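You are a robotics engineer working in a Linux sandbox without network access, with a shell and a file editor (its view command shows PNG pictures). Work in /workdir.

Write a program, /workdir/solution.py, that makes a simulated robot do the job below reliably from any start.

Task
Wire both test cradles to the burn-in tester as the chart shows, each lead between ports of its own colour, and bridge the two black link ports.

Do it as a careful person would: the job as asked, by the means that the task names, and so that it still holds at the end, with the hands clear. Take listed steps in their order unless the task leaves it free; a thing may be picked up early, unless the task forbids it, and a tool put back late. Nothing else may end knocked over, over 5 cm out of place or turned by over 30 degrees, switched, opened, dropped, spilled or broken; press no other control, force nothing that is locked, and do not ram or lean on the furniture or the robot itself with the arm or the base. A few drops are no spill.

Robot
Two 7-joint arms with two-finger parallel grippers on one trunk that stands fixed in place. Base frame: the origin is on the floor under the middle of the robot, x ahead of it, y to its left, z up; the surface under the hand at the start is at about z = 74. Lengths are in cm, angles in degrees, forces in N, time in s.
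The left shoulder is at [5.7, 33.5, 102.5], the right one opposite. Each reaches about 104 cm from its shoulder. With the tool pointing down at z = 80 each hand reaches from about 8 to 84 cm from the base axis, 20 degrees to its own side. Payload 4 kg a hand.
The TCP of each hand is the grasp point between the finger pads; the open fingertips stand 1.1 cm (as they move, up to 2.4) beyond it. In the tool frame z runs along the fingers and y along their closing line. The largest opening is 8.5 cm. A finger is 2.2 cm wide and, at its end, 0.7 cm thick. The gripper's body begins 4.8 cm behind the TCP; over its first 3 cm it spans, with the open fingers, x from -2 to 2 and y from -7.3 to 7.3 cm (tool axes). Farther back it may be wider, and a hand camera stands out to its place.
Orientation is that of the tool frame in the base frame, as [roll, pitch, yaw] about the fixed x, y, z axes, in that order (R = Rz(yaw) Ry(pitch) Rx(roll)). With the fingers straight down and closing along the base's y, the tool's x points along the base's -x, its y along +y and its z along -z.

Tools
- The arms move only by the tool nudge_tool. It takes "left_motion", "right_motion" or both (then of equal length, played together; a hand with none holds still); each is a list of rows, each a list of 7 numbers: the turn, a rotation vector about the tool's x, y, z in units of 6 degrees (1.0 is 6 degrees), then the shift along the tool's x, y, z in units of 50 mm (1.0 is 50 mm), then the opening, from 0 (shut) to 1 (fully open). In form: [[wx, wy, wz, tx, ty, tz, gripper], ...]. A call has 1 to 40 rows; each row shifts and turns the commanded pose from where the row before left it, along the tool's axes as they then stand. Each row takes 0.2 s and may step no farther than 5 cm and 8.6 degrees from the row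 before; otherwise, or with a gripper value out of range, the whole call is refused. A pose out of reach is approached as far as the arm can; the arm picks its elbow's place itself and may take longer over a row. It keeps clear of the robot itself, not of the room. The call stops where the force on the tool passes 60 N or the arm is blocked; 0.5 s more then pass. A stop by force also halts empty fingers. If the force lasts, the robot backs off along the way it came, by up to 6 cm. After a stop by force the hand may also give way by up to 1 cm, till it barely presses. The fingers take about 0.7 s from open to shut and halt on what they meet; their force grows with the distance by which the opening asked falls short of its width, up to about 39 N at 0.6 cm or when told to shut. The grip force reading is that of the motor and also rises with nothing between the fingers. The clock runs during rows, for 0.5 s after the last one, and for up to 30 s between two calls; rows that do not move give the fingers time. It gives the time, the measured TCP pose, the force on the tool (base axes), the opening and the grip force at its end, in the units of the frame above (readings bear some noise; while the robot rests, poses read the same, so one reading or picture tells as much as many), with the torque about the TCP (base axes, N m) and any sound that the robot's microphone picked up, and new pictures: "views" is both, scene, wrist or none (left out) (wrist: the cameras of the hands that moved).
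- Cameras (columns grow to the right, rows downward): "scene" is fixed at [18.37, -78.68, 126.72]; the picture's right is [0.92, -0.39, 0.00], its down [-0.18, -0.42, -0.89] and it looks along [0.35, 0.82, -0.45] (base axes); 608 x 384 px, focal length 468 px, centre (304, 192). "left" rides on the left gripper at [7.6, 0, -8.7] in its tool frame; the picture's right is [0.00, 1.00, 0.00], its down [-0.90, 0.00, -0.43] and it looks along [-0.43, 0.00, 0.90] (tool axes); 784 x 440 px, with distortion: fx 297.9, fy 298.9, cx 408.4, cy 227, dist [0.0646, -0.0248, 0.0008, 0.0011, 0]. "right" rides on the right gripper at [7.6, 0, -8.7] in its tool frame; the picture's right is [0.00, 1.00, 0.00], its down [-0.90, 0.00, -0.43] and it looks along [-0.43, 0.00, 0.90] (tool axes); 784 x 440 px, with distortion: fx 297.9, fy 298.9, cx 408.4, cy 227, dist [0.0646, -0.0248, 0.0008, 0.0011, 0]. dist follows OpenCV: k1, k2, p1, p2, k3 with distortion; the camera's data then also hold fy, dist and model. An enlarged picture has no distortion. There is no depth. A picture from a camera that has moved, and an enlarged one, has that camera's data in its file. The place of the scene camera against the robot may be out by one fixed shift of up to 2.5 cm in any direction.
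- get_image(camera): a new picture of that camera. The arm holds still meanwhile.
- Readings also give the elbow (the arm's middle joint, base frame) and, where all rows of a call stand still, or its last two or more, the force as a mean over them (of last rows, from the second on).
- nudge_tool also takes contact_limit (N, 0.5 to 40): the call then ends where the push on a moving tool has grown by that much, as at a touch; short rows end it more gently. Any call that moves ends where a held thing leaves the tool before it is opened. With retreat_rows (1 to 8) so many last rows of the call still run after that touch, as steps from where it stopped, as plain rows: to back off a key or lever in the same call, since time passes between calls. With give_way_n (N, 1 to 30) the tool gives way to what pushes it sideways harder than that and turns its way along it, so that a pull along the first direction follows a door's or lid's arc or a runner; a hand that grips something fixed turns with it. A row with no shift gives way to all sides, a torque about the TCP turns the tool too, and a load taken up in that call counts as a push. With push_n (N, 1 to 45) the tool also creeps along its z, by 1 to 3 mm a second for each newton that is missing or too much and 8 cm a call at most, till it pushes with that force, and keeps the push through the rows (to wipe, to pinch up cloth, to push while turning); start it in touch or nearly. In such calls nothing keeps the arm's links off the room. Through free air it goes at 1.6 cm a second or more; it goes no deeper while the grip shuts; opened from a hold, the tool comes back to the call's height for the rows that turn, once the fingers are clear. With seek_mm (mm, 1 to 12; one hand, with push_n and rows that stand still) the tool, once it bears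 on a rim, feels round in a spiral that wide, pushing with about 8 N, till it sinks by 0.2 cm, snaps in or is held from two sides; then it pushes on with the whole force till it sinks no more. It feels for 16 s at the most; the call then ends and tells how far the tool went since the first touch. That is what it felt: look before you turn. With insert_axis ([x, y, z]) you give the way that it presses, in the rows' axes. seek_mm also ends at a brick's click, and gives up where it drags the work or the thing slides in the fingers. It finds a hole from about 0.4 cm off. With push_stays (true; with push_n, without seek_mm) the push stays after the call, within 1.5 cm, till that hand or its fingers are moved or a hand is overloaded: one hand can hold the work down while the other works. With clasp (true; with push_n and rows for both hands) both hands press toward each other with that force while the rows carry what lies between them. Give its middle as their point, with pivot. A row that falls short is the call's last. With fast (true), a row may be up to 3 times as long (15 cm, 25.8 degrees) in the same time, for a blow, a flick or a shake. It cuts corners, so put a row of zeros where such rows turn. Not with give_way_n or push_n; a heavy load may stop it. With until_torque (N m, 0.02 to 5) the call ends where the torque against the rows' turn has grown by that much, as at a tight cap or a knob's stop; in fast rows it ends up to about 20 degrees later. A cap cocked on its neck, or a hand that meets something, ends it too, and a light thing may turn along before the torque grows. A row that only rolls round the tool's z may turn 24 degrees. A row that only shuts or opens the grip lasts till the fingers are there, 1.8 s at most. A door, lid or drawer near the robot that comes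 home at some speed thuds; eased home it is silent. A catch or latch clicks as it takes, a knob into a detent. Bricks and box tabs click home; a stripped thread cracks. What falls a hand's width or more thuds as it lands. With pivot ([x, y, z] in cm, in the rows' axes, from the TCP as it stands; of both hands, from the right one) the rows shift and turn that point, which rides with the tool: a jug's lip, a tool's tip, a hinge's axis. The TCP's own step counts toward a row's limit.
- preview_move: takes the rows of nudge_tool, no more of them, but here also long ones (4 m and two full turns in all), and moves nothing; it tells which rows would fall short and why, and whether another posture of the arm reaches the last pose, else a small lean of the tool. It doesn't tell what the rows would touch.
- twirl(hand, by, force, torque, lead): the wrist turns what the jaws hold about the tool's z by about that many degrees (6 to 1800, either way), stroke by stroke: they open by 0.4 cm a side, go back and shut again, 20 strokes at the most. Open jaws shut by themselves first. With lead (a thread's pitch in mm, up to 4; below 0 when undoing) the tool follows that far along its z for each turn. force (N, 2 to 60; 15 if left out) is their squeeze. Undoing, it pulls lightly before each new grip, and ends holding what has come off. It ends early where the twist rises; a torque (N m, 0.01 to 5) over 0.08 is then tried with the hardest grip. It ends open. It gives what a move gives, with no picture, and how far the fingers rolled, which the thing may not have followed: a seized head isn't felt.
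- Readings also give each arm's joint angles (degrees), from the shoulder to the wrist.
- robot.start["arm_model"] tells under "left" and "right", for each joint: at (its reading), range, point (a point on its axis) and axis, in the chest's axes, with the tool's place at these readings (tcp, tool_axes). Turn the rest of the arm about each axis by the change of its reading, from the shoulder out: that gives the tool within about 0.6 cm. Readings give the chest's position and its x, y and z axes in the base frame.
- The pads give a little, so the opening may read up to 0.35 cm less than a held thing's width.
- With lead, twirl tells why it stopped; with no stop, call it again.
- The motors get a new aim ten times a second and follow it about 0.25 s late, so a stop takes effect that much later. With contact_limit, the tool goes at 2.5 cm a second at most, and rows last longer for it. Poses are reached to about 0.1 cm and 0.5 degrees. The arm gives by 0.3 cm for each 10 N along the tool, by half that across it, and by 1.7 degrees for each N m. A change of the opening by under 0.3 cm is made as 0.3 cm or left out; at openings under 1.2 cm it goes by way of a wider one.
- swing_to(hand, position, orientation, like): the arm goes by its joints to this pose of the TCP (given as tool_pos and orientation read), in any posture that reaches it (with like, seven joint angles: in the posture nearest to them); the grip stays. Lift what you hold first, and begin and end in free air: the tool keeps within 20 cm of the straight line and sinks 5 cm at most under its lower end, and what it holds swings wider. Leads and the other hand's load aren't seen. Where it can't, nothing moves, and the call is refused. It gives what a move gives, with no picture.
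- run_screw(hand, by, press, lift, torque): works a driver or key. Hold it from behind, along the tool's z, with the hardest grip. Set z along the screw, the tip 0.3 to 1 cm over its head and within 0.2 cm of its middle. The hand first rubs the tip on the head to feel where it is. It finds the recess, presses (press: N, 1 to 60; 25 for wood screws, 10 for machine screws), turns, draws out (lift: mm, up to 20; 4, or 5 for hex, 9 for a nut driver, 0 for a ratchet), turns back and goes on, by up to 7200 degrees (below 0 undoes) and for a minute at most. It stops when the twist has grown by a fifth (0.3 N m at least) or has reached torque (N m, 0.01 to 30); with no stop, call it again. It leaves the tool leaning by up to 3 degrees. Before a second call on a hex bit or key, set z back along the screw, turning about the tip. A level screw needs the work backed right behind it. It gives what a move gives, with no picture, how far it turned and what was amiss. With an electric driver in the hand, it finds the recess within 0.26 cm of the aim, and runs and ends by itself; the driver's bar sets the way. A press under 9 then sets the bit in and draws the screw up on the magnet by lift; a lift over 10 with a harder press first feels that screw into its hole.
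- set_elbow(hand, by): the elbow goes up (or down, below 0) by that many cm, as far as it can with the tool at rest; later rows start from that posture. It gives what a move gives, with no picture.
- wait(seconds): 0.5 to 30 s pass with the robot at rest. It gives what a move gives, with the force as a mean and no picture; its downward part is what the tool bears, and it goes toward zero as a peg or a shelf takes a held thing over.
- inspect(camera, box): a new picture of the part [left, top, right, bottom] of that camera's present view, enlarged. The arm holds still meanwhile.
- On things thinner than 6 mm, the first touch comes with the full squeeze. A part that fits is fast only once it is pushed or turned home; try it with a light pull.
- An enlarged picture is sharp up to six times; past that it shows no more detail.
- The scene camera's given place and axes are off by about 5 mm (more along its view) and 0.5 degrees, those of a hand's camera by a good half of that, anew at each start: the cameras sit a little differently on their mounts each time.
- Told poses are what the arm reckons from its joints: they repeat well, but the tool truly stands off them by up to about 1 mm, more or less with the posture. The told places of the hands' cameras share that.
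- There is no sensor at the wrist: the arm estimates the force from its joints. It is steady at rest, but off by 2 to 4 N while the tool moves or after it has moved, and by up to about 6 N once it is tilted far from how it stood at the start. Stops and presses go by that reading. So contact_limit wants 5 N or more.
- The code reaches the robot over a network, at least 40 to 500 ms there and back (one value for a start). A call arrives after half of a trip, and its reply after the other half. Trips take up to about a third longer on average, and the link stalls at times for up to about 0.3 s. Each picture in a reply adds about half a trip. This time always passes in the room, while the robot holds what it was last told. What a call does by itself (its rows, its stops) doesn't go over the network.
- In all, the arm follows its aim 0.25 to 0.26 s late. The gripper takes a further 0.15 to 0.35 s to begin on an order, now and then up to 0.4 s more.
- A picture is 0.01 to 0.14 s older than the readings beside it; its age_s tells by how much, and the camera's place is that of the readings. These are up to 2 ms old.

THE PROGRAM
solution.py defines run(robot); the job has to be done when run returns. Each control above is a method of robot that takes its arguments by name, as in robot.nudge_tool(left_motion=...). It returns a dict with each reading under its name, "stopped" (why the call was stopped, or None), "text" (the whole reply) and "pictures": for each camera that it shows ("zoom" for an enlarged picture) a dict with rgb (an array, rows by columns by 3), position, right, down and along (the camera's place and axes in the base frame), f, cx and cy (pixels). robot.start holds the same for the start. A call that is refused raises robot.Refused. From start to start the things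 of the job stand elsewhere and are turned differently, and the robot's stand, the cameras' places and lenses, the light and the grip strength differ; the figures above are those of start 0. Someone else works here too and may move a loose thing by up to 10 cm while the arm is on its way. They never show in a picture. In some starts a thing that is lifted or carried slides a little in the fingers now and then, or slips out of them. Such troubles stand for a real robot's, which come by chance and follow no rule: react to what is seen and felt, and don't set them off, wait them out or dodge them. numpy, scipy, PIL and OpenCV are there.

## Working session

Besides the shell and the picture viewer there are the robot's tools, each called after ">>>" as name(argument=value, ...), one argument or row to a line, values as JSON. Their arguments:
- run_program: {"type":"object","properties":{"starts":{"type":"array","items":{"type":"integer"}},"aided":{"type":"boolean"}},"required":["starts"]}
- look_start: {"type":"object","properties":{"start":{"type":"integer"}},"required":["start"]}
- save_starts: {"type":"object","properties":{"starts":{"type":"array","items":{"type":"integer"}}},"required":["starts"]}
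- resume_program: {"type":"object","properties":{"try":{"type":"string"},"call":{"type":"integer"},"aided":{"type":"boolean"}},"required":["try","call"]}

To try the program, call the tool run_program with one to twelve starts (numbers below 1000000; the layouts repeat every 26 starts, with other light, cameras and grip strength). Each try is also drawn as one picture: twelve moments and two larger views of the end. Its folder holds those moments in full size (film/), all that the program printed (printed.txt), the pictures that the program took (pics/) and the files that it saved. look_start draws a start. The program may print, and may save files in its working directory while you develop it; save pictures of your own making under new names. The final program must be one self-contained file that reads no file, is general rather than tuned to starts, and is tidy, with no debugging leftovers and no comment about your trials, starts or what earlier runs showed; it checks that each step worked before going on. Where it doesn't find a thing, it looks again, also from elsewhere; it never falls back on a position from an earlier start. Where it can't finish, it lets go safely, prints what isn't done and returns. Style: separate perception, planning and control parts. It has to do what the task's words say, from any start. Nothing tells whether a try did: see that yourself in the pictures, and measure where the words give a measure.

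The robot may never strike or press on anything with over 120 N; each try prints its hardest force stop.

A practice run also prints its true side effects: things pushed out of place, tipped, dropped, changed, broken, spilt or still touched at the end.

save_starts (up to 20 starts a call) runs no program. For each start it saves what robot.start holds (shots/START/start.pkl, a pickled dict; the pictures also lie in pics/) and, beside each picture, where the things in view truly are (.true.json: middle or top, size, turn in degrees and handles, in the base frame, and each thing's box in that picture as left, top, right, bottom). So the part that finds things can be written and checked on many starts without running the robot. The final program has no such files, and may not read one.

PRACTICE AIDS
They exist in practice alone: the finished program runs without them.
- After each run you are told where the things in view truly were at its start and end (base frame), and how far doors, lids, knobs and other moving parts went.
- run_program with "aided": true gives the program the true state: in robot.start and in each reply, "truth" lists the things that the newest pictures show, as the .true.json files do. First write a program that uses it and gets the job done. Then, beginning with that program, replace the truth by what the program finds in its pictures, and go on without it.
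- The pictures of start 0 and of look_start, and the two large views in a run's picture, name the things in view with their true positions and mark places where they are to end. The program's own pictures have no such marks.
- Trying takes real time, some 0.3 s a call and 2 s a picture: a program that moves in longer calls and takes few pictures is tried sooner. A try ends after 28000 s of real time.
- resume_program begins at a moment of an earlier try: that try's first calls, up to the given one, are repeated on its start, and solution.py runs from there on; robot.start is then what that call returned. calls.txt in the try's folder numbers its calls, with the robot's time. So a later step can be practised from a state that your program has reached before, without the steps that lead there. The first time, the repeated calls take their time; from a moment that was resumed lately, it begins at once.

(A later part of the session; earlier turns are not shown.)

```bash
cd /workdir; cat src/a_model.py src/b_view.py
```

```text
"""Wire two test cradles to a burn-in tester and bridge its link ports.

Parts of this file:
  models      what the plugs, the ports and the gripper look like
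  perception  camera calibration, port map, loose plugs, cords, obstacles
  planning    which plug to take next, how to reach it and where to put it
  control     arm motion, picking, plugging in, and the job itself

Lengths are in cm, angles in degrees, forces in N.
"""
import itertools
from dataclasses import dataclass, field

import cv2
import numpy as np
from scipy import ndimage
from scipy.optimize import least_squares
from scipy.spatial import cKDTree
from scipy.spatial.transform import Rotation

# ======================================================================
# Models
# ======================================================================

UP = np.array([0.0, 0.0, 1.0])
SIDE = {"left": 1.0, "right": -1.0}

RED, BLUE, GREEN, YELLOW, BLACK = range(1, 6)
COLOUR_NAME = {RED: "red", BLUE: "blue", GREEN: "green", YELLOW: "yellow", BLACK: "black"}
HUE_RANGE = {RED: (342, 376), BLUE: (208, 242), GREEN: (112, 152), YELLOW: (38, 62)}

# The ports from left to right, and the pairs of them that the chart joins.
CHANNEL = (RED, BLUE, GREEN, YELLOW)
PORT_COLOUR = CHANNEL * 2 + (BLACK, BLACK) + CHANNEL * 2
PORT_PANEL = ("cradle A",) * 4 + ("tester",) * 10 + ("cradle B",) * 4
CHART = [(k, k + 4) for k in (0, 1, 2, 3, 10, 11, 12, 13)] + [(8, 9)]
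MATE = {a: b for pair in CHART for a, b in (pair, pair[::-1])}
PANEL_HEIGHT = {"cradle A": 7.6, "tester": 9.2, "cradle B": 7.6}
PANEL_BORDER, PANEL_DEPTH = 2.6, 15.0
NOMINAL_TABLE = 74.0
PORT_HEIGHT = 4.22
PORT_PITCH = 3.0
HOLE_RADIUS, RING_RADIUS, DISC_RADIUS = 0.24, 0.33, 1.0

# A plug's frame: origin in the middle of its body, x toward the pin.
BODY_HALF_LENGTH, BODY_HALF_WIDTH, BODY_ROUNDING = 1.4, 0.65, 0.2
PIN_TIP, PIN_RADIUS = 3.0, 0.2
SLEEVE_END, SLEEVE_RADII = -2.5, (0.45, 0.3)
CORD_RADIUS, CORD_LENGTH = 0.2, 38.0

FULL_OPENING = 8.5
PAD_HALF_LENGTH = 1.1
# Height over the fingertips, reach beyond the pad's face, half width of the finger.
FINGER_PROFILE = np.array([
    (0.0, 0.8, 1.1), (0.55, 0.8, 1.1), (0.7, 1.25, 1.1), (3.2, 1.55, 1.35), (3.7, 1.7, 1.95),
    (4.4, 3.1, 1.95), (5.1, 3.3, 1.95), (8.7, 5.9, 2.0), (10.5, 5.9, 3.9)])


class Pose:
    """A rigid frame given by its origin p and the columns of R."""

    def __init__(self, p, R):
        self.p, self.R = np.array(p, float), np.array(R, float)

    def __matmul__(self, other):
        return Pose(self.to_world(other.p), self.R @ other.R)

    def inverse(self):
        return Pose(-self.p @ self.R, self.R.T)

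    def to_world(self, points):
        return np.asarray(points, float) @ self.R.T + self.p

    def to_local(self, points):
        return (np.asarray(points, float) - self.p) @ self.R

    def shifted(self, by):
        return Pose(self.p + by, self.R)

    def nudged(self, change):
        """The frame after a shift and a turn (six numbers) along its own axes."""
        return self @ Pose(change[:3], Rotation.from_rotvec(change[3:], degrees=True).as_matrix())

    @property
    def yaw(self):
        """Heading of a plug's x, or of the side that a tool's camera looks to."""
        return np.degrees(np.arctan2(-self.R[0, 1], self.R[1, 1]))


def turn(axis, degrees):
    return Rotation.from_euler(axis, degrees, degrees=True).as_matrix()


def wrap(degrees):
    return (degrees + 180.0) % 360.0 - 180.0


def unit(v):
    return v / np.maximum(np.linalg.norm(v, axis=-1, keepdims=True), 1e-9)


def soften(misses):
    """Residuals for a least-squares fit in which stray matches count for little."""
    return misses / (1 + misses ** 2) ** 0.3


def fingers_down(yaw=0.0, tilt=0.0, roll=0.0):
    """Tool axes with the fingers pointing down, then tilted forward."""
    return turn("z", yaw) @ turn("x", roll) @ turn("y", -tilt) @ np.diag([-1.0, 1.0, -1.0])


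def fingertip_reach(opening):
    """How far the fingertips stand beyond the TCP."""
    return np.sqrt(5.75 ** 2 - (opening / 2 - 0.57) ** 2) - 3.33


def finger_solids(opening):
    """Corner points of convex solids that enclose the fingers, in the tool frame."""
    tip, pad = fingertip_reach(opening), opening / 2
    sections = [
        [(tip, pad, pad + 0.8, 1.1), (tip - 3.8, pad, pad + 0.8, 1.1)],
        [(tip - 0.6, pad + 0.5, pad + 1.3, 0.8), (tip - 3.8, pad + 0.5, pad + 1.8, 1.2)],
        [(tip - 3.7, pad + 0.1, pad + 3.0, 1.9), (-7.0, 0.6, 7.3, 2.0)]]
    return [np.array([(sx * half, side * y, z) for z, inner, outer, half in section
                      for y in (inner, outer) for sx in (-1, 1)])
            for section in sections for side in (-1, 1)]


def in_gripper(points, tool, opening, margin):
    """Which points the hand, with the gap between its fingers, meets on its way along z to this pose."""
    x, y, z = tool.to_local(points).T
    height = fingertip_reach(opening) - z
    reach, half_width = (np.interp(height, FINGER_PROFILE[:, 0], FINGER_PROFILE[:, k]) for k in (1, 2))
    fingers = (height > -margin) & (abs(x) < half_width + margin) & (abs(y) < opening / 2 + reach + margin)
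    camera = (z < -5.5) & (x > 0) & (x < 11) & (abs(y) < 4)
    return fingers | camera


def plug_solids():
    """Surface points of the plug's body and of its cord sleeve, both convex."""
    angles = np.radians(np.arange(0, 360, 15) + 7.5)
    circle = np.column_stack([np.cos(angles), np.sin(angles)])
    section = np.sign(circle) * (BODY_HALF_WIDTH - BODY_ROUNDING) + BODY_ROUNDING * circle

    def ring(x, outline):
        return np.column_stack([np.full(len(outline), x), outline])

    body = [ring(s * x, section * k) for s in (-1, 1)
            for x, k in ((BODY_HALF_LENGTH, 0.92), (BODY_HALF_LENGTH - 0.06, 1.0))]
    sleeve = [ring(-BODY_HALF_LENGTH, SLEEVE_RADII[0] * circle), ring(SLEEVE_END, SLEEVE_RADII[1] * circle)]
    return np.vstack(body), np.vstack(sleeve)


PLUG_BODY, PLUG_SLEEVE = plug_solids()


# ======================================================================
# Perception: pictures
# ======================================================================

HIDDEN = 9


@dataclass
class Camera:
    """What has been learnt about one hand camera."""
    mount_error: np.ndarray = field(default_factory=lambda: np.zeros(6))
    table_colour: np.ndarray = None


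class View:
    """One picture of a hand camera, with the tool's pose and opening at that time."""

    def __init__(self, picture, camera, tool, opening):
        axes = np.column_stack([picture["right"], picture["down"], picture["along"]])
        self.told = Pose(picture["position"], Rotation.from_matrix(axes).as_matrix())
        self.pose = self.told.nudged(camera.mount_error)
        self.tool, self.opening = tool, opening
        self.focal = np.array([picture["f"], picture.get("fy", picture["f"])])
        self.centre = np.array([picture["cx"], picture["cy"]])
        self.dist = np.array(picture.get("dist", np.zeros(5)), float)
        rgb = np.asarray(picture["rgb"], np.float32)
        self.size = np.array(rgb.shape[1::-1])
        if camera.table_colour is None:
            camera.table_colour = np.median(rgb[20:150, 200:600].reshape(-1, 3), axis=0)
        self.rgb = rgb / camera.table_colour.astype(np.float32)
        self.fingers = self.silhouette([tool.to_world(s) for s in finger_solids(opening)], grow=5)
        self.hsv = cv2.cvtColor(cv2.GaussianBlur(self.rgb, (0, 0), 0.6), cv2.COLOR_RGB2HSV)
        self.brightness = min(float(np.median(self.hsv[..., 2][~self.fingers & (self.hsv[..., 1] < 0.2)])), 1.1)
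        self.labels = self._classify()
        self._strengths = {}

    def _classify(self):
        """Each pixel's lead colour, 0 for none and HIDDEN where a finger is."""
        hue, saturation, value = cv2.split(self.hsv)
        labels = np.zeros(hue.shape, np.uint8)
        labels[value < 0.52 * self.brightness] = BLACK
        for colour, (low, high) in HUE_RANGE.items():
            labels[((hue - low) % 360 < high - low) & (saturation > 0.3) & (saturation * value > 0.15)] = colour
        labels[self.fingers] = HIDDEN
        return labels

    def strength(self, colour):
        """How much each pixel looks like a lead of this colour, from 0 to 1."""
        if colour not in self._strengths:
            hue, saturation, value = cv2.split(self.hsv)
            if colour == BLACK:
                strength = (0.8 - value / self.brightness) / 0.45 - 2 * np.maximum(saturation - 0.3, 0)
            else:
                off = (wrap(hue - sum(HUE_RANGE[colour]) / 2) / 24) ** 2
                strength = saturation * value * np.exp(-off * off) / (0.35 + 0.2 * self.brightness)
            self._strengths[colour] = np.clip(strength, 0, 1)
        return self._strengths[colour]

    def _distort(self, x, y):
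        k1, k2, p1, p2, k3 = self.dist
        r2 = np.minimum(x * x + y * y, 3.0)
        gain = 1 + r2 * (k1 + r2 * (k2 + r2 * k3))
        return (x * gain + 2 * p1 * x * y + p2 * (r2 + 2 * x * x),
                y * gain + 2 * p2 * x * y + p1 * (r2 + 2 * y * y))

    def project(self, points, pose=None):
        local = (pose or self.pose).to_local(points)
        depth = np.maximum(local[..., 2], 0.5)
        return np.stack(self._distort(local[..., 0] / depth, local[..., 1] / depth), -1) * self.focal + self.centre

    def rays(self, pixels):
        seen = (np.asarray(pixels, float) - self.centre) / self.focal
        ideal = seen.copy()
        for _ in range(8):
            ideal += seen - np.stack(self._distort(ideal[..., 0], ideal[..., 1]), -1)
        return np.concatenate([ideal, np.ones_like(ideal[..., :1])], -1) @ self.pose.R.T

    def on_level(self, pixels, z):
        """Where the pixels' rays meet the level plane at height z."""
        rays = self.rays(pixels)
        return self.pose.p + rays * ((z - self.pose.p[2]) / np.minimum(rays[..., 2:], -1e-3))

    def silhouette(self, solids, grow=0):
        mask = np.zeros(self.size[::-1], np.uint8)
        for solid in solids:
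            outline = cv2.convexHull(np.round(self.project(solid) - 0.5).clip(-9e3, 9e3).astype(np.int32))
            cv2.fillConvexPoly(mask, outline, 1)
        return cv2.dilate(mask, np.ones((2 * grow + 1,) * 2, np.uint8)) > 0

    def labels_at(self, points, labels=None):
        return sample(self.labels if labels is None else labels, self.project(points), cv2.INTER_NEAREST, HIDDEN)


def sample(image, pixels, mode=cv2.INTER_LINEAR, outside=0):
    """The image's values at an array of pixel positions of any shape."""
    shape, flat = pixels.shape[:-1], pixels.reshape(-1, 2).astype(np.float32) - 0.5
    padded = np.zeros((len(flat) // 1024 + 1, 1024, 2), np.float32)
    padded.reshape(-1, 2)[:len(flat)] = flat
    values = cv2.remap(image, padded, None, mode, borderMode=cv2.BORDER_CONSTANT, borderValue=outside)
    return values.reshape((-1,) + image.shape[2:])[:len(flat)].reshape(shape + image.shape[2:])


# ======================================================================
# Perception: ports
# ======================================================================

class Rig:
    """The row of ports and the three boxes that carry them."""

    def __init__(self, ports):
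        self.ports = np.array(ports, float)
        along = np.linalg.svd(self.ports[:, :2] - self.ports[:, :2].mean(0))[2][0]
        self.yaw = np.degrees(np.arctan(-along[0] / along[1]))
        self.table = np.median(self.ports[:, 2]) - PORT_HEIGHT
        self.frame = Pose([*self.ports[:, :2].mean(0), self.table], turn("z", self.yaw))
        self.inward, self.leftward = self.frame.R[:, 0], self.frame.R[:, 1]

    def port_pose(self, port):
        return Pose(self.ports[port], self.frame.R)

    def seat(self, port):
        """The pose of a plug that is home in this port."""
        return self.port_pose(port).shifted(-BODY_HALF_LENGTH * self.inward)

    def depth(self, points):
        """How far points lie in front of the panels."""
        return -self.frame.to_local(points)[..., 0]

    def shortfall(self, port, pose):
        """How far a plug in this pose has still to go into the port."""
        return (self.seat(port).p - pose.p) @ self.inward

    def boxes(self):
        """The low and high corner of each box, in the rig's frame."""
        offsets = self.frame.to_local(self.ports)[:, 1]
        for panel, height in PANEL_HEIGHT.items():
            span = offsets[np.array(PORT_PANEL) == panel]
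            yield np.array([0, span.min() - PANEL_BORDER, 0]), np.array([PANEL_DEPTH, span.max() + PANEL_BORDER, height])

    def in_boxes(self, points, margin=0.0):
        local = self.frame.to_local(points)
        return np.any([((local > low - margin) & (local < high + margin)).all(-1) for low, high in self.boxes()], 0)


def find_rig(view):
    """A rough port map from one picture that shows all four channels, or None."""
    spots = {}
    for colour in CHANNEL:
        _, _, stats, centres = cv2.connectedComponentsWithStats((view.labels == colour).astype(np.uint8))
        plausible = (stats[:, 4] > 25) & (stats[:, 4] < 900)
        spots[colour] = view.on_level(centres[plausible] + 0.5, NOMINAL_TABLE + PORT_HEIGHT)
    channels = []
    for first in spots[RED]:
        row = [first]
        for colour in CHANNEL[1:]:
            gaps = np.linalg.norm(spots[colour] - (row[-1] - [0, PORT_PITCH, 0]), axis=1)
            if len(gaps) and gaps.min() < 0.9:
                row.append(spots[colour][gaps.argmin()])
        if len(row) == len(CHANNEL):
            channels.append(np.array(row))
    channels.sort(key=lambda row: -row[0, 1])
    for rows in itertools.combinations(channels, 4):
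        middle = (rows[1][-1] + rows[2][0]) / 2
        half = unit(rows[1][-1] - rows[2][0]) * PORT_PITCH / 2
        rig = Rig(np.vstack([rows[0], rows[1], middle + half, middle - half, rows[2], rows[3]]))
        if abs(rig.frame.to_local(rig.ports)[:, 0]).max() < 1.0:
            return rig
    return None


def locate_port(view, guess, radius, search):
    """The pixel of an empty port's middle near the guessed pose, or None.

    The panel is rectified and matched with the port's pattern out to the
    given radius; in the weakest colour channel all ports look alike.
    """
    step = radius / 30
    ticks = step * np.arange(-30 - round(search / step), 31 + round(search / step))
    pixels = view.project(guess.to_world(np.stack(np.broadcast_arrays(0.0, ticks[None], ticks[:, None]), -1)))
    patch = sample(view.rgb.min(2), pixels)
    r = step * np.hypot(*np.mgrid[-30:31, -30:31])
    pattern = np.select([r < HOLE_RADIUS, r < RING_RADIUS, r < DISC_RADIUS], [0.25, 0.8, 0.27], 1.0)
    match = cv2.matchTemplate(patch, cv2.GaussianBlur(pattern.astype(np.float32), (0, 0), 0.04 / step),
                              cv2.TM_CCOEFF_NORMED)
    row, col = np.unravel_index(match.argmax(), match.shape)
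    if match[row, col] < 0.6 or not (0 < row < len(match) - 1 and 0 < col < len(match) - 1):
        return None
    offset = [ticks[30 + i] + step * (c - a) / (2 * (2 * b - a - c) + 1e-9)
              for i, (a, b, c) in ((col, match[row, col - 1:col + 2]), (row, match[row - 1:row + 2, col]))]
    return view.project(guess.to_world([0.0, *offset]))


def sight_ports(view, rig, search):
    """The numbers and pixels of the empty ports that this view shows well."""
    corners = 1.6 * np.array([(0, a, b) for a in (-1, 0, 1) for b in (-1, 0, 1)])
    found = {k: locate_port(view, rig.port_pose(k), 1.25, search) for k in range(len(rig.ports))
             if (view.labels_at(rig.port_pose(k).to_world(corners)) != HIDDEN).all()
             and unit(rig.ports[k] - view.pose.p) @ rig.inward > 0.45}
    ports = [k for k in found if found[k] is not None]
    return ports, np.array([found[k] for k in ports]).reshape(-1, 2)


def calibrate(views, rig):
    """Fit the camera's mounting error and the ports to pictures from several sides.

    Returns the error, the port map in this arm's own reckoning and the number
    of sightings of each port that agree with the fit.
    """
    frame, offsets = rig.frame, rig.frame.to_local(rig.ports)[:, 1]
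    nominal = np.column_stack([np.zeros(len(offsets)), offsets, np.full(len(offsets), PORT_HEIGHT)])
    spread = np.concatenate([[0.3] * 3 + [0.4] * 3, [1, 1, 0.02, 0.05, 0.01, 1], [0.02, 0.3, 0.02] * len(offsets)])
    expected = np.zeros(len(spread))
    expected[8] = NOMINAL_TABLE - rig.table

    def ports_of(x):
        return frame.nudged(x[6:12]).to_world(nominal + x[12:].reshape(-1, 3))

    def misses(x):
        ports = ports_of(x)
        return [view.project(ports[seen], view.told.nudged(x[:6])) - pixels
                for view, (seen, pixels) in zip(views, sightings)]

    def residuals(x):
        pitches = np.diff(offsets + x[13::3])[abs(np.diff(offsets) + PORT_PITCH) < 0.5] + PORT_PITCH
        return np.concatenate([soften(miss.ravel() / 0.8) for miss in misses(x)]
                              + [(x - expected) / spread, pitches / 0.02])

    best = expected
    for search in (1.4, 0.6):
        sightings = [sight_ports(view, rig, search) for view in views]
        best = least_squares(residuals, best, x_scale=spread, max_nfev=15).x
        rig = Rig(ports_of(best))
        for view in views:
            view.pose = view.told.nudged(best[:6])
    support = np.zeros(len(offsets), int)
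    for (seen, _), miss in zip(sightings, misses(best)):
        support[seen] += np.linalg.norm(miss, axis=1) < 2.5
    return best[:6], rig, support
```

```bash
cd /workdir; cat src/c_leads.py
```

```text
# ======================================================================
# Perception: plugs and cords
# ======================================================================

VOXEL = 0.2
# How far a fit may move a plug along and about its own axes.
LYING_SPREAD = np.array([0.6, 0.6, 0.3, 2.0, 8.0, 15.0])
READY_SPREAD = np.array([0.5, 0.5, 0.02, 0.5, 1.0, 10.0])
HELD_SPREAD = np.array([0.3, 0.15, 0.15, 0.5, 3.0, 1.0])


@dataclass(eq=False)
class Plug:
    colour: int
    pose: Pose
    port: int = None
    quality: float = 1.0
    partner: "Plug" = None
    cord: np.ndarray = None

    @property
    def anchor(self):
        """The port in which the lead's other plug sticks, if it does."""
        return None if self.partner is None else self.partner.port


@dataclass
class Scene:
    """What one survey shows: the plugs, loose or seated, and points along all the cords."""
    plugs: list
    cords: np.ndarray

    @property
    def loose(self):
        return [plug for plug in self.plugs if plug.port is None]

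    @property
    def seated(self):
        return {plug.port: plug for plug in self.plugs if plug.port is not None}


def grid_points(low, high, step):
    ticks = [np.arange(a, b, step, dtype=np.float32) for a, b in zip(low, high)]
    return np.stack(np.meshgrid(*ticks, indexing="ij"), -1).reshape(-1, 3)


def carve(views, label_maps, points):
    """Keep the points that no view shows as empty, with each view's label for them."""
    labels = np.zeros((len(points), 0), np.uint8)
    for view, label_map in zip(views, label_maps):
        seen = view.labels_at(points, label_map)
        points, labels = points[seen > 0], np.column_stack([labels, seen])[seen > 0]
    return points, labels


def by_colour(points, labels):
    """Sort carved points by the colour that most of the views give them."""
    needed = np.maximum(2, 0.6 * (labels != HIDDEN).sum(1))
    return {colour: points[(labels == colour).sum(1) >= needed] for colour in COLOUR_NAME}


def cord_cores(voxels):
    """The middle of each upright run of voxels."""
    starts = np.flatnonzero(np.linalg.norm(np.diff(voxels, axis=0, prepend=np.zeros((1, 3))), axis=1) > 1.1 * VOXEL)
    return (voxels[starts] + voxels[np.append(starts[1:], len(voxels))[:len(starts)] - 1]) / 2


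def find_clutter(views, rig, low, high):
    """The points filled by things that stand on the table and are neither leads nor boxes."""
    maps = []
    for view in views:
        _, saturation, value = cv2.split(cv2.GaussianBlur(view.hsv, (0, 0), 0.8))
        edges = cv2.morphologyEx(value, cv2.MORPH_GRADIENT, np.ones((3, 3), np.uint8)) > 0.09 * view.brightness
        odd = (edges | (saturation > 0.25) | (value > 1.3 * view.brightness)).astype(np.uint8)
        odd[cv2.dilate(view.labels, np.ones((7, 7), np.uint8)) > 0] = 0
        for operation, size in ((cv2.MORPH_CLOSE, 17), (cv2.MORPH_TOPHAT, 55), (cv2.MORPH_OPEN, 15)):
            odd = cv2.morphologyEx(odd, operation, cv2.getStructuringElement(cv2.MORPH_ELLIPSE, (size, size)))
        maps.append(np.where(odd > 0, 1, np.where(view.labels > 0, HIDDEN, 0)).astype(np.uint8))
    points, labels = carve(views, maps, grid_points([*low[:2], rig.table + 1.5], high, 2 * VOXEL))
    return points[((labels == 1).sum(1) >= 3) & ~rig.in_boxes(points, 2.0)]


def plug_outline(view, pose):
    """Points of the plug's frame along its outline in this view, and their outward normals."""
    hulls = []
    for solid in (PLUG_BODY, PLUG_SLEEVE):
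        pixels = view.project(pose.to_world(solid)).astype(np.float32)
        order = cv2.convexHull(pixels, returnPoints=False).ravel()
        hulls.append((solid[np.append(order, order[0])], pixels[np.append(order, order[0])]))
    points, normals = [], []
    for (corners, pixels), (_, other), count in zip(hulls, hulls[::-1], (56, 24)):
        run = np.append(0, np.cumsum(np.linalg.norm(np.diff(pixels, axis=0), axis=1)))
        marks = (np.arange(count) + 0.5) * run[-1] / count
        side = np.searchsorted(run, marks) - 1
        share = ((marks - run[side]) / (run[side + 1] - run[side]))[:, None]
        along = pixels[side + 1] - pixels[side]
        spots = corners[side] + share * (corners[side + 1] - corners[side])
        free = np.array([cv2.pointPolygonTest(other, tuple(map(float, q)), False) < 0
                         for q in pixels[side] + share * along])
        free &= (abs(spots[:, 0]) < BODY_HALF_LENGTH - 0.1) | (abs(spots[:, 1]) > CORD_RADIUS + 0.05)
        points.append(spots[free])
        normals.append(unit(along[free, ::-1] * [1, -1]))
    return np.vstack(points), np.vstack(normals)


def match_edges(view, colour, pose, reach):
    """Pair the plug's outline with the edges of its colour that lie within reach.

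    Returns the outline points, their normals, the edge pixels, the picture's
    scale in pixels a cm, and how many outline points were in plain view.
    """
    points, normals = plug_outline(view, pose)
    pixels = view.project(pose.to_world(points))
    scale = view.focal[0] / view.pose.to_local(pose.p)[2]
    step = max(0.5, scale / 50)
    offsets = step * np.arange(-round(reach * scale / step) - 3, round(reach * scale / step) + 4)
    lines = pixels[:, None] + offsets[:, None] * normals[:, None]
    profile = sample(view.strength(colour), lines)
    fall = np.pad(profile[:, :-4] - profile[:, 4:], ((0, 0), (2, 2)))
    peak = (fall * np.exp(-0.5 * (offsets / (reach * scale)) ** 2)).argmax(1)
    weight = np.maximum(fall, 0) ** 2 * (abs(np.arange(len(offsets)) - peak[:, None]) <= 3) + 1e-12
    edges = pixels + normals * ((weight * offsets).sum(1) / weight.sum(1))[:, None]
    inside, outside = (sample(view.labels, pixels + normals * scale * k, cv2.INTER_NEAREST, HIDDEN)
                       for k in (-0.15, 0.15))
    plain = np.isin(inside, (0, colour, BLACK)) & (outside != HIDDEN)
    good = plain & (fall[np.arange(len(fall)), peak] > 0.15)
    return points[good], normals[good], edges[good], scale, plain.sum()


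def fit_plug(views, colour, guess, spread, reaches=(0.5, 0.3, 0.2)):
    """Refine a plug's pose on its outline in the views; spread says how far each axis may move.

    Returns the pose and the share of the visible outline that it explains.
    """
    def misses(x):
        pose = guess.nudged(x[:6])
        return np.concatenate([((view.project(pose.to_world(points)) - edges) * normals).sum(1) / scale + x[6]
                               for view, (points, normals, edges, scale, _) in zip(views, matches)])

    def residuals(x):
        return np.concatenate([0.5 * soften(misses(x) / 0.05), x / np.append(spread, 0.02)])

    best = np.zeros(7)
    for reach in reaches:
        matches = [match_edges(view, colour, guess.nudged(best[:6]), reach) for view in views]
        best = least_squares(residuals, best, x_scale=np.append(spread, 0.02), max_nfev=8).x
    visible = sum(match[-1] for match in matches)
    return guess.nudged(best[:6]), (abs(misses(best)) < 0.1).sum() / max(visible, 20 * len(views))


def best_views(views, point):
    """The nearest views in which a point is not hidden."""
    return sorted(views, key=lambda view: (view.labels_at(point) == HIDDEN, np.linalg.norm(view.pose.p - point)))[:4]


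def plug_template():
    """Probe points round a lying plug, weighted up where it is and down where it is not."""
    groups = [(np.arange(-1.2, 1.3, 0.4), (-0.5, 0, 0.5), 1.0), ((-1.8, -2.2, -2.6), (0,), 0.3),
              ((1.9, 2.3), (-0.5, 0, 0.5), -0.4), ((-2.0, -2.4), (-0.8, 0.8), -0.2), ((-1, 0, 1), (-1.1, 1.1), -0.25)]
    probes = np.array([(x, y, 0, weight / len(xs) / len(ys)) for xs, ys, weight in groups for x in xs for y in ys])
    return probes[:, :3], probes[:, 3]


def find_loose_plugs(views, colour, voxels, table, doubt):
    """The plugs of one colour that lie on the table or on other leads; with more doubt, weaker signs will do."""
    voxels = voxels[(voxels[:, 2] > table + 0.6) & (voxels[:, 2] < table + 2.2 + 0.6 * doubt)]
    if len(voxels) < 50:
        return []
    origin = voxels.min(0) - [4, 4, 0]
    cells = np.round((voxels - origin) / VOXEL).astype(int)
    filled = np.zeros(cells.max(0) + [21, 21, 1], np.uint8)
    filled[tuple(cells.T)] = 1
    thick = np.argwhere(ndimage.uniform_filter(filled.astype(np.float32), (5, 5, 1)) > 0.8)
    thick = thick[thick[:, 2] % 2 == 0]
    probes, weights = plug_template()
    yaws = np.arange(-180, 180, 10)
    scores = np.zeros((len(thick), len(yaws)))
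    for k, yaw in enumerate(yaws):
        spots = thick[:, None] + np.round(probes @ turn("z", yaw).T / VOXEL).astype(int)
        scores[:, k] = filled[spots[..., 0], spots[..., 1], spots[..., 2]] @ weights
    centres, merit = origin + VOXEL * thick, scores.max(1, initial=0) - 0.015 * thick[:, 2]
    plugs = []
    while len(merit) and merit.max() > 0.75 - 0.06 * doubt:
        best = merit.argmax()
        guess = Pose(centres[best], turn("z", yaws[scores[best].argmax()]))
        pose, quality = fit_plug(best_views(views, guess.p), colour, guess, LYING_SPREAD)
        needed = 0.55 - 0.04 * doubt - 0.3 * max(merit[best] - 1, 0)
        found = quality > needed and all(np.linalg.norm(pose.p - plug.pose.p) > 1.0 for plug in plugs)
        if found:
            plugs.append(Plug(colour, pose, quality=quality))
            merit[(abs(pose.to_local(centres)[:, :2]) < [2.2, 0.9]).all(1)] = 0
        merit[(abs(guess.to_local(centres)[:, :2]) < [1.0, 0.6]).all(1)] = 0
    return plugs


def outline_contrast(view, colour, pose, shifts):
    """For each shift along the plug's axes, how well the outline of its rear half lies on edges of its colour."""
    points, normals = plug_outline(view, pose)
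    rear = points[:, 0] < 0
    weights = np.where(abs(points[rear, 0] + BODY_HALF_LENGTH) < 0.07, 3.0, 1.0)
    pixels = view.project(pose.to_world(points[rear] + shifts[:, None]))
    outward = normals[rear] * view.focal[0] / view.pose.to_local(pose.p)[2]
    steps = sum(sample(view.strength(colour), pixels - gap * outward) - sample(view.strength(colour), pixels + gap * outward)
                for gap in (0.05, 0.12, 0.25))
    return (steps * (sample(view.labels, pixels, cv2.INTER_NEAREST, HIDDEN) != HIDDEN)) @ weights


def fit_seated_plug(views, rig, port):
    """The plug that sticks in this port, be it home or not; each view may be a little off to the side."""
    seat, colour = rig.seat(port), PORT_COLOUR[port]
    asides = np.outer(np.arange(-0.7, 0.71, 0.05), [0, 1, 0])
    outs = np.outer(np.arange(-0.3, 1.7, 0.02), [-1, 0, 0])
    contrast = 0
    for view in views:
        aside = asides[outline_contrast(view, colour, seat, asides).argmax()]
        contrast += outline_contrast(view, colour, seat, outs + aside)
    return Plug(colour, Pose(seat.to_world(outs[contrast.argmax()]), seat.R), port)


def find_seated_plugs(views, colour, voxels, rig):
    ports = [port for port, own in enumerate(PORT_COLOUR) if own == colour
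             and (abs(rig.seat(port).to_local(voxels) + [0.7, 0, 0]) < [0.6, 0.5, 0.5]).all(1).sum() > 50]
    return [fit_seated_plug(best_views(views, rig.seat(port).p), rig, port) for port in ports]


def fit_held_plug(view, colour, held):
    """A plug's pose in the tool's frame, also after it has slid between the pads, and the quality of that fit."""
    pose, quality = fit_plug([view], colour, view.tool @ held, HELD_SPREAD)
    if quality < 0.55:
        for ahead, down, pitch in itertools.product((-0.6, 0.0, 0.6), (0.0, 0.5), (-16.0, 0.0, 16.0)):
            guess = (view.tool @ held).nudged([ahead, 0, -down, 0, pitch, 0])
            other, share = fit_plug([view], colour, guess, HELD_SPREAD * [1, 1, 2, 1, 3, 1])
            if share > max(quality, 0.3) + 0.08:
                pose, quality = other, share - 0.08
    return view.tool.inverse() @ pose, quality


def cord_on_pin(view, colour, held):
    """Whether another lead's cord hangs over the front of the plug in the hand."""
    line = [(x, 0, BODY_HALF_WIDTH) for x in np.arange(0.6, BODY_HALF_LENGTH - 0.1, 0.05)]
    line += [(x, 0, PIN_RADIUS) for x in np.arange(BODY_HALF_LENGTH + 0.5, PIN_TIP - 0.2, 0.05)]
    labels = view.labels_at((view.tool @ held).to_world(line))
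    return np.isin(labels, [other for other in CHANNEL if other != colour]).sum() >= 4


def trace_cord(plug, others, tree):
    """Follow a plug's cord, seen from above, by a beam search.

    Returns the cost of arriving at each of the other plugs, and the first stretch of the cord.
    """
    step, bends = 0.5, np.radians([-36, -18, -7, 0, 7, 18, 36])
    ends = [(other.pose.to_world([SLEEVE_END, 0, 0])[:2], unit(other.pose.R[:2, 0])) for other in others]
    tips = plug.pose.to_world([SLEEVE_END, 0, 0])[None, :2]
    headings, costs = np.array([np.arctan2(-plug.pose.R[1, 0], -plug.pose.R[0, 0])]), np.zeros(1)
    arrival, beginnings = np.full(len(others), np.inf), tips[:, None]
    for count in range(1, round(1.1 * CORD_LENGTH / step)):
        parent, bend = np.repeat(np.arange(len(costs)), len(bends)), np.tile(bends, len(costs))
        headings = headings[parent] + bend
        ways = np.column_stack([np.cos(headings), np.sin(headings)])
        tips = tips[parent] + step * ways
        off_cord = np.clip(tree.query(tips, distance_upper_bound=0.7)[0] - 0.15, 0, 0.5)
        costs = costs[parent] + 2 * off_cord + 2 * bend ** 2
        order = costs.argsort()
        states = np.column_stack([tips / 0.3, headings / 0.25]).round()[order] @ [1e8, 1e4, 1]
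        keep = order[np.sort(np.unique(states, return_index=True)[1])[:500]]
        tips, headings, costs, ways = tips[keep], headings[keep], costs[keep], ways[keep]
        if count * step <= 14:
            beginnings = np.concatenate([beginnings[parent[keep]], tips[:, None]], axis=1)
        if count * step > 0.6 * CORD_LENGTH:
            for k, (end, way) in enumerate(ends):
                total = costs + 3 * np.linalg.norm(tips - end, axis=1) + 4 * (1 - ways @ way)
                arrival[k] = min(arrival[k], total.min())
    return arrival, beginnings[0]


def pair_plugs(plugs, voxels, rig):
    """Find out which plugs of one colour share a cord, leaving out the leads that are in at both ends.

    Where a cord cannot be followed, the plugs that are left over on one side belong together.
    """
    used = {plug.port for plug in plugs}
    plugs = [plug for plug in plugs if plug.port is None or MATE[plug.port] not in used]
    if len(plugs) < 2:
        return
    tree = cKDTree(voxels[(np.diff(voxels[:, :2], axis=0, prepend=0) != 0).any(1), :2])
    costs = np.zeros((len(plugs),) * 2)
    for k, plug in enumerate(plugs):
        costs[k], plug.cord = trace_cord(plug, plugs, tree)
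    costs = np.minimum(costs, costs.T)
    offsets = [rig.frame.to_local(plug.pose.p)[1] for plug in plugs]
    for a, b in sorted(itertools.combinations(range(len(plugs)), 2), key=lambda pair: costs[pair]):
        neighbours = plugs[a].colour == BLACK or offsets[a] * offsets[b] > 0 and abs(offsets[a] - offsets[b]) < 30
        if (costs[a, b] < 20 or neighbours) and plugs[a].partner is None and plugs[b].partner is None:
            plugs[a].partner, plugs[b].partner = plugs[b], plugs[a]


def read_scene(views, rig, low, high, doubt):
    """Find the plugs and cords between two corners of the bench."""
    maps = [np.where(view.labels > 0, view.labels, cv2.dilate(view.labels, np.ones((3, 3), np.uint8))) for view in views]
    points, labels = carve(views, maps, grid_points(low, high, VOXEL))
    clear = ~rig.in_boxes(points, 0.5)
    points, labels = points[clear], labels[clear]
    plugs = []
    for colour, voxels in by_colour(points, labels).items():
        seated = find_seated_plugs(views, colour, voxels, rig)
        loose = [plug for plug in find_loose_plugs(views, colour, voxels, rig.table, doubt)
                 if all(np.linalg.norm(plug.pose.p - other.pose.p) > 2.0 for other in seated)]
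        room = max(PORT_COLOUR.count(colour) - len(seated), 0)
        found = seated + sorted(loose, key=lambda plug: -plug.quality)[:room]
        pair_plugs(found, voxels, rig)
        plugs += found
    solids = [plug.pose.to_world(solid) for plug in plugs for solid in (PLUG_BODY, PLUG_SLEEVE)]
    for k, view in enumerate(views):
        labels[view.labels_at(points, view.silhouette(solids, grow=3).astype(np.uint8)) > 0, k] = HIDDEN
    return Scene(plugs, np.vstack([cord_cores(voxels) for voxels in by_colour(points, labels).values()]))
```

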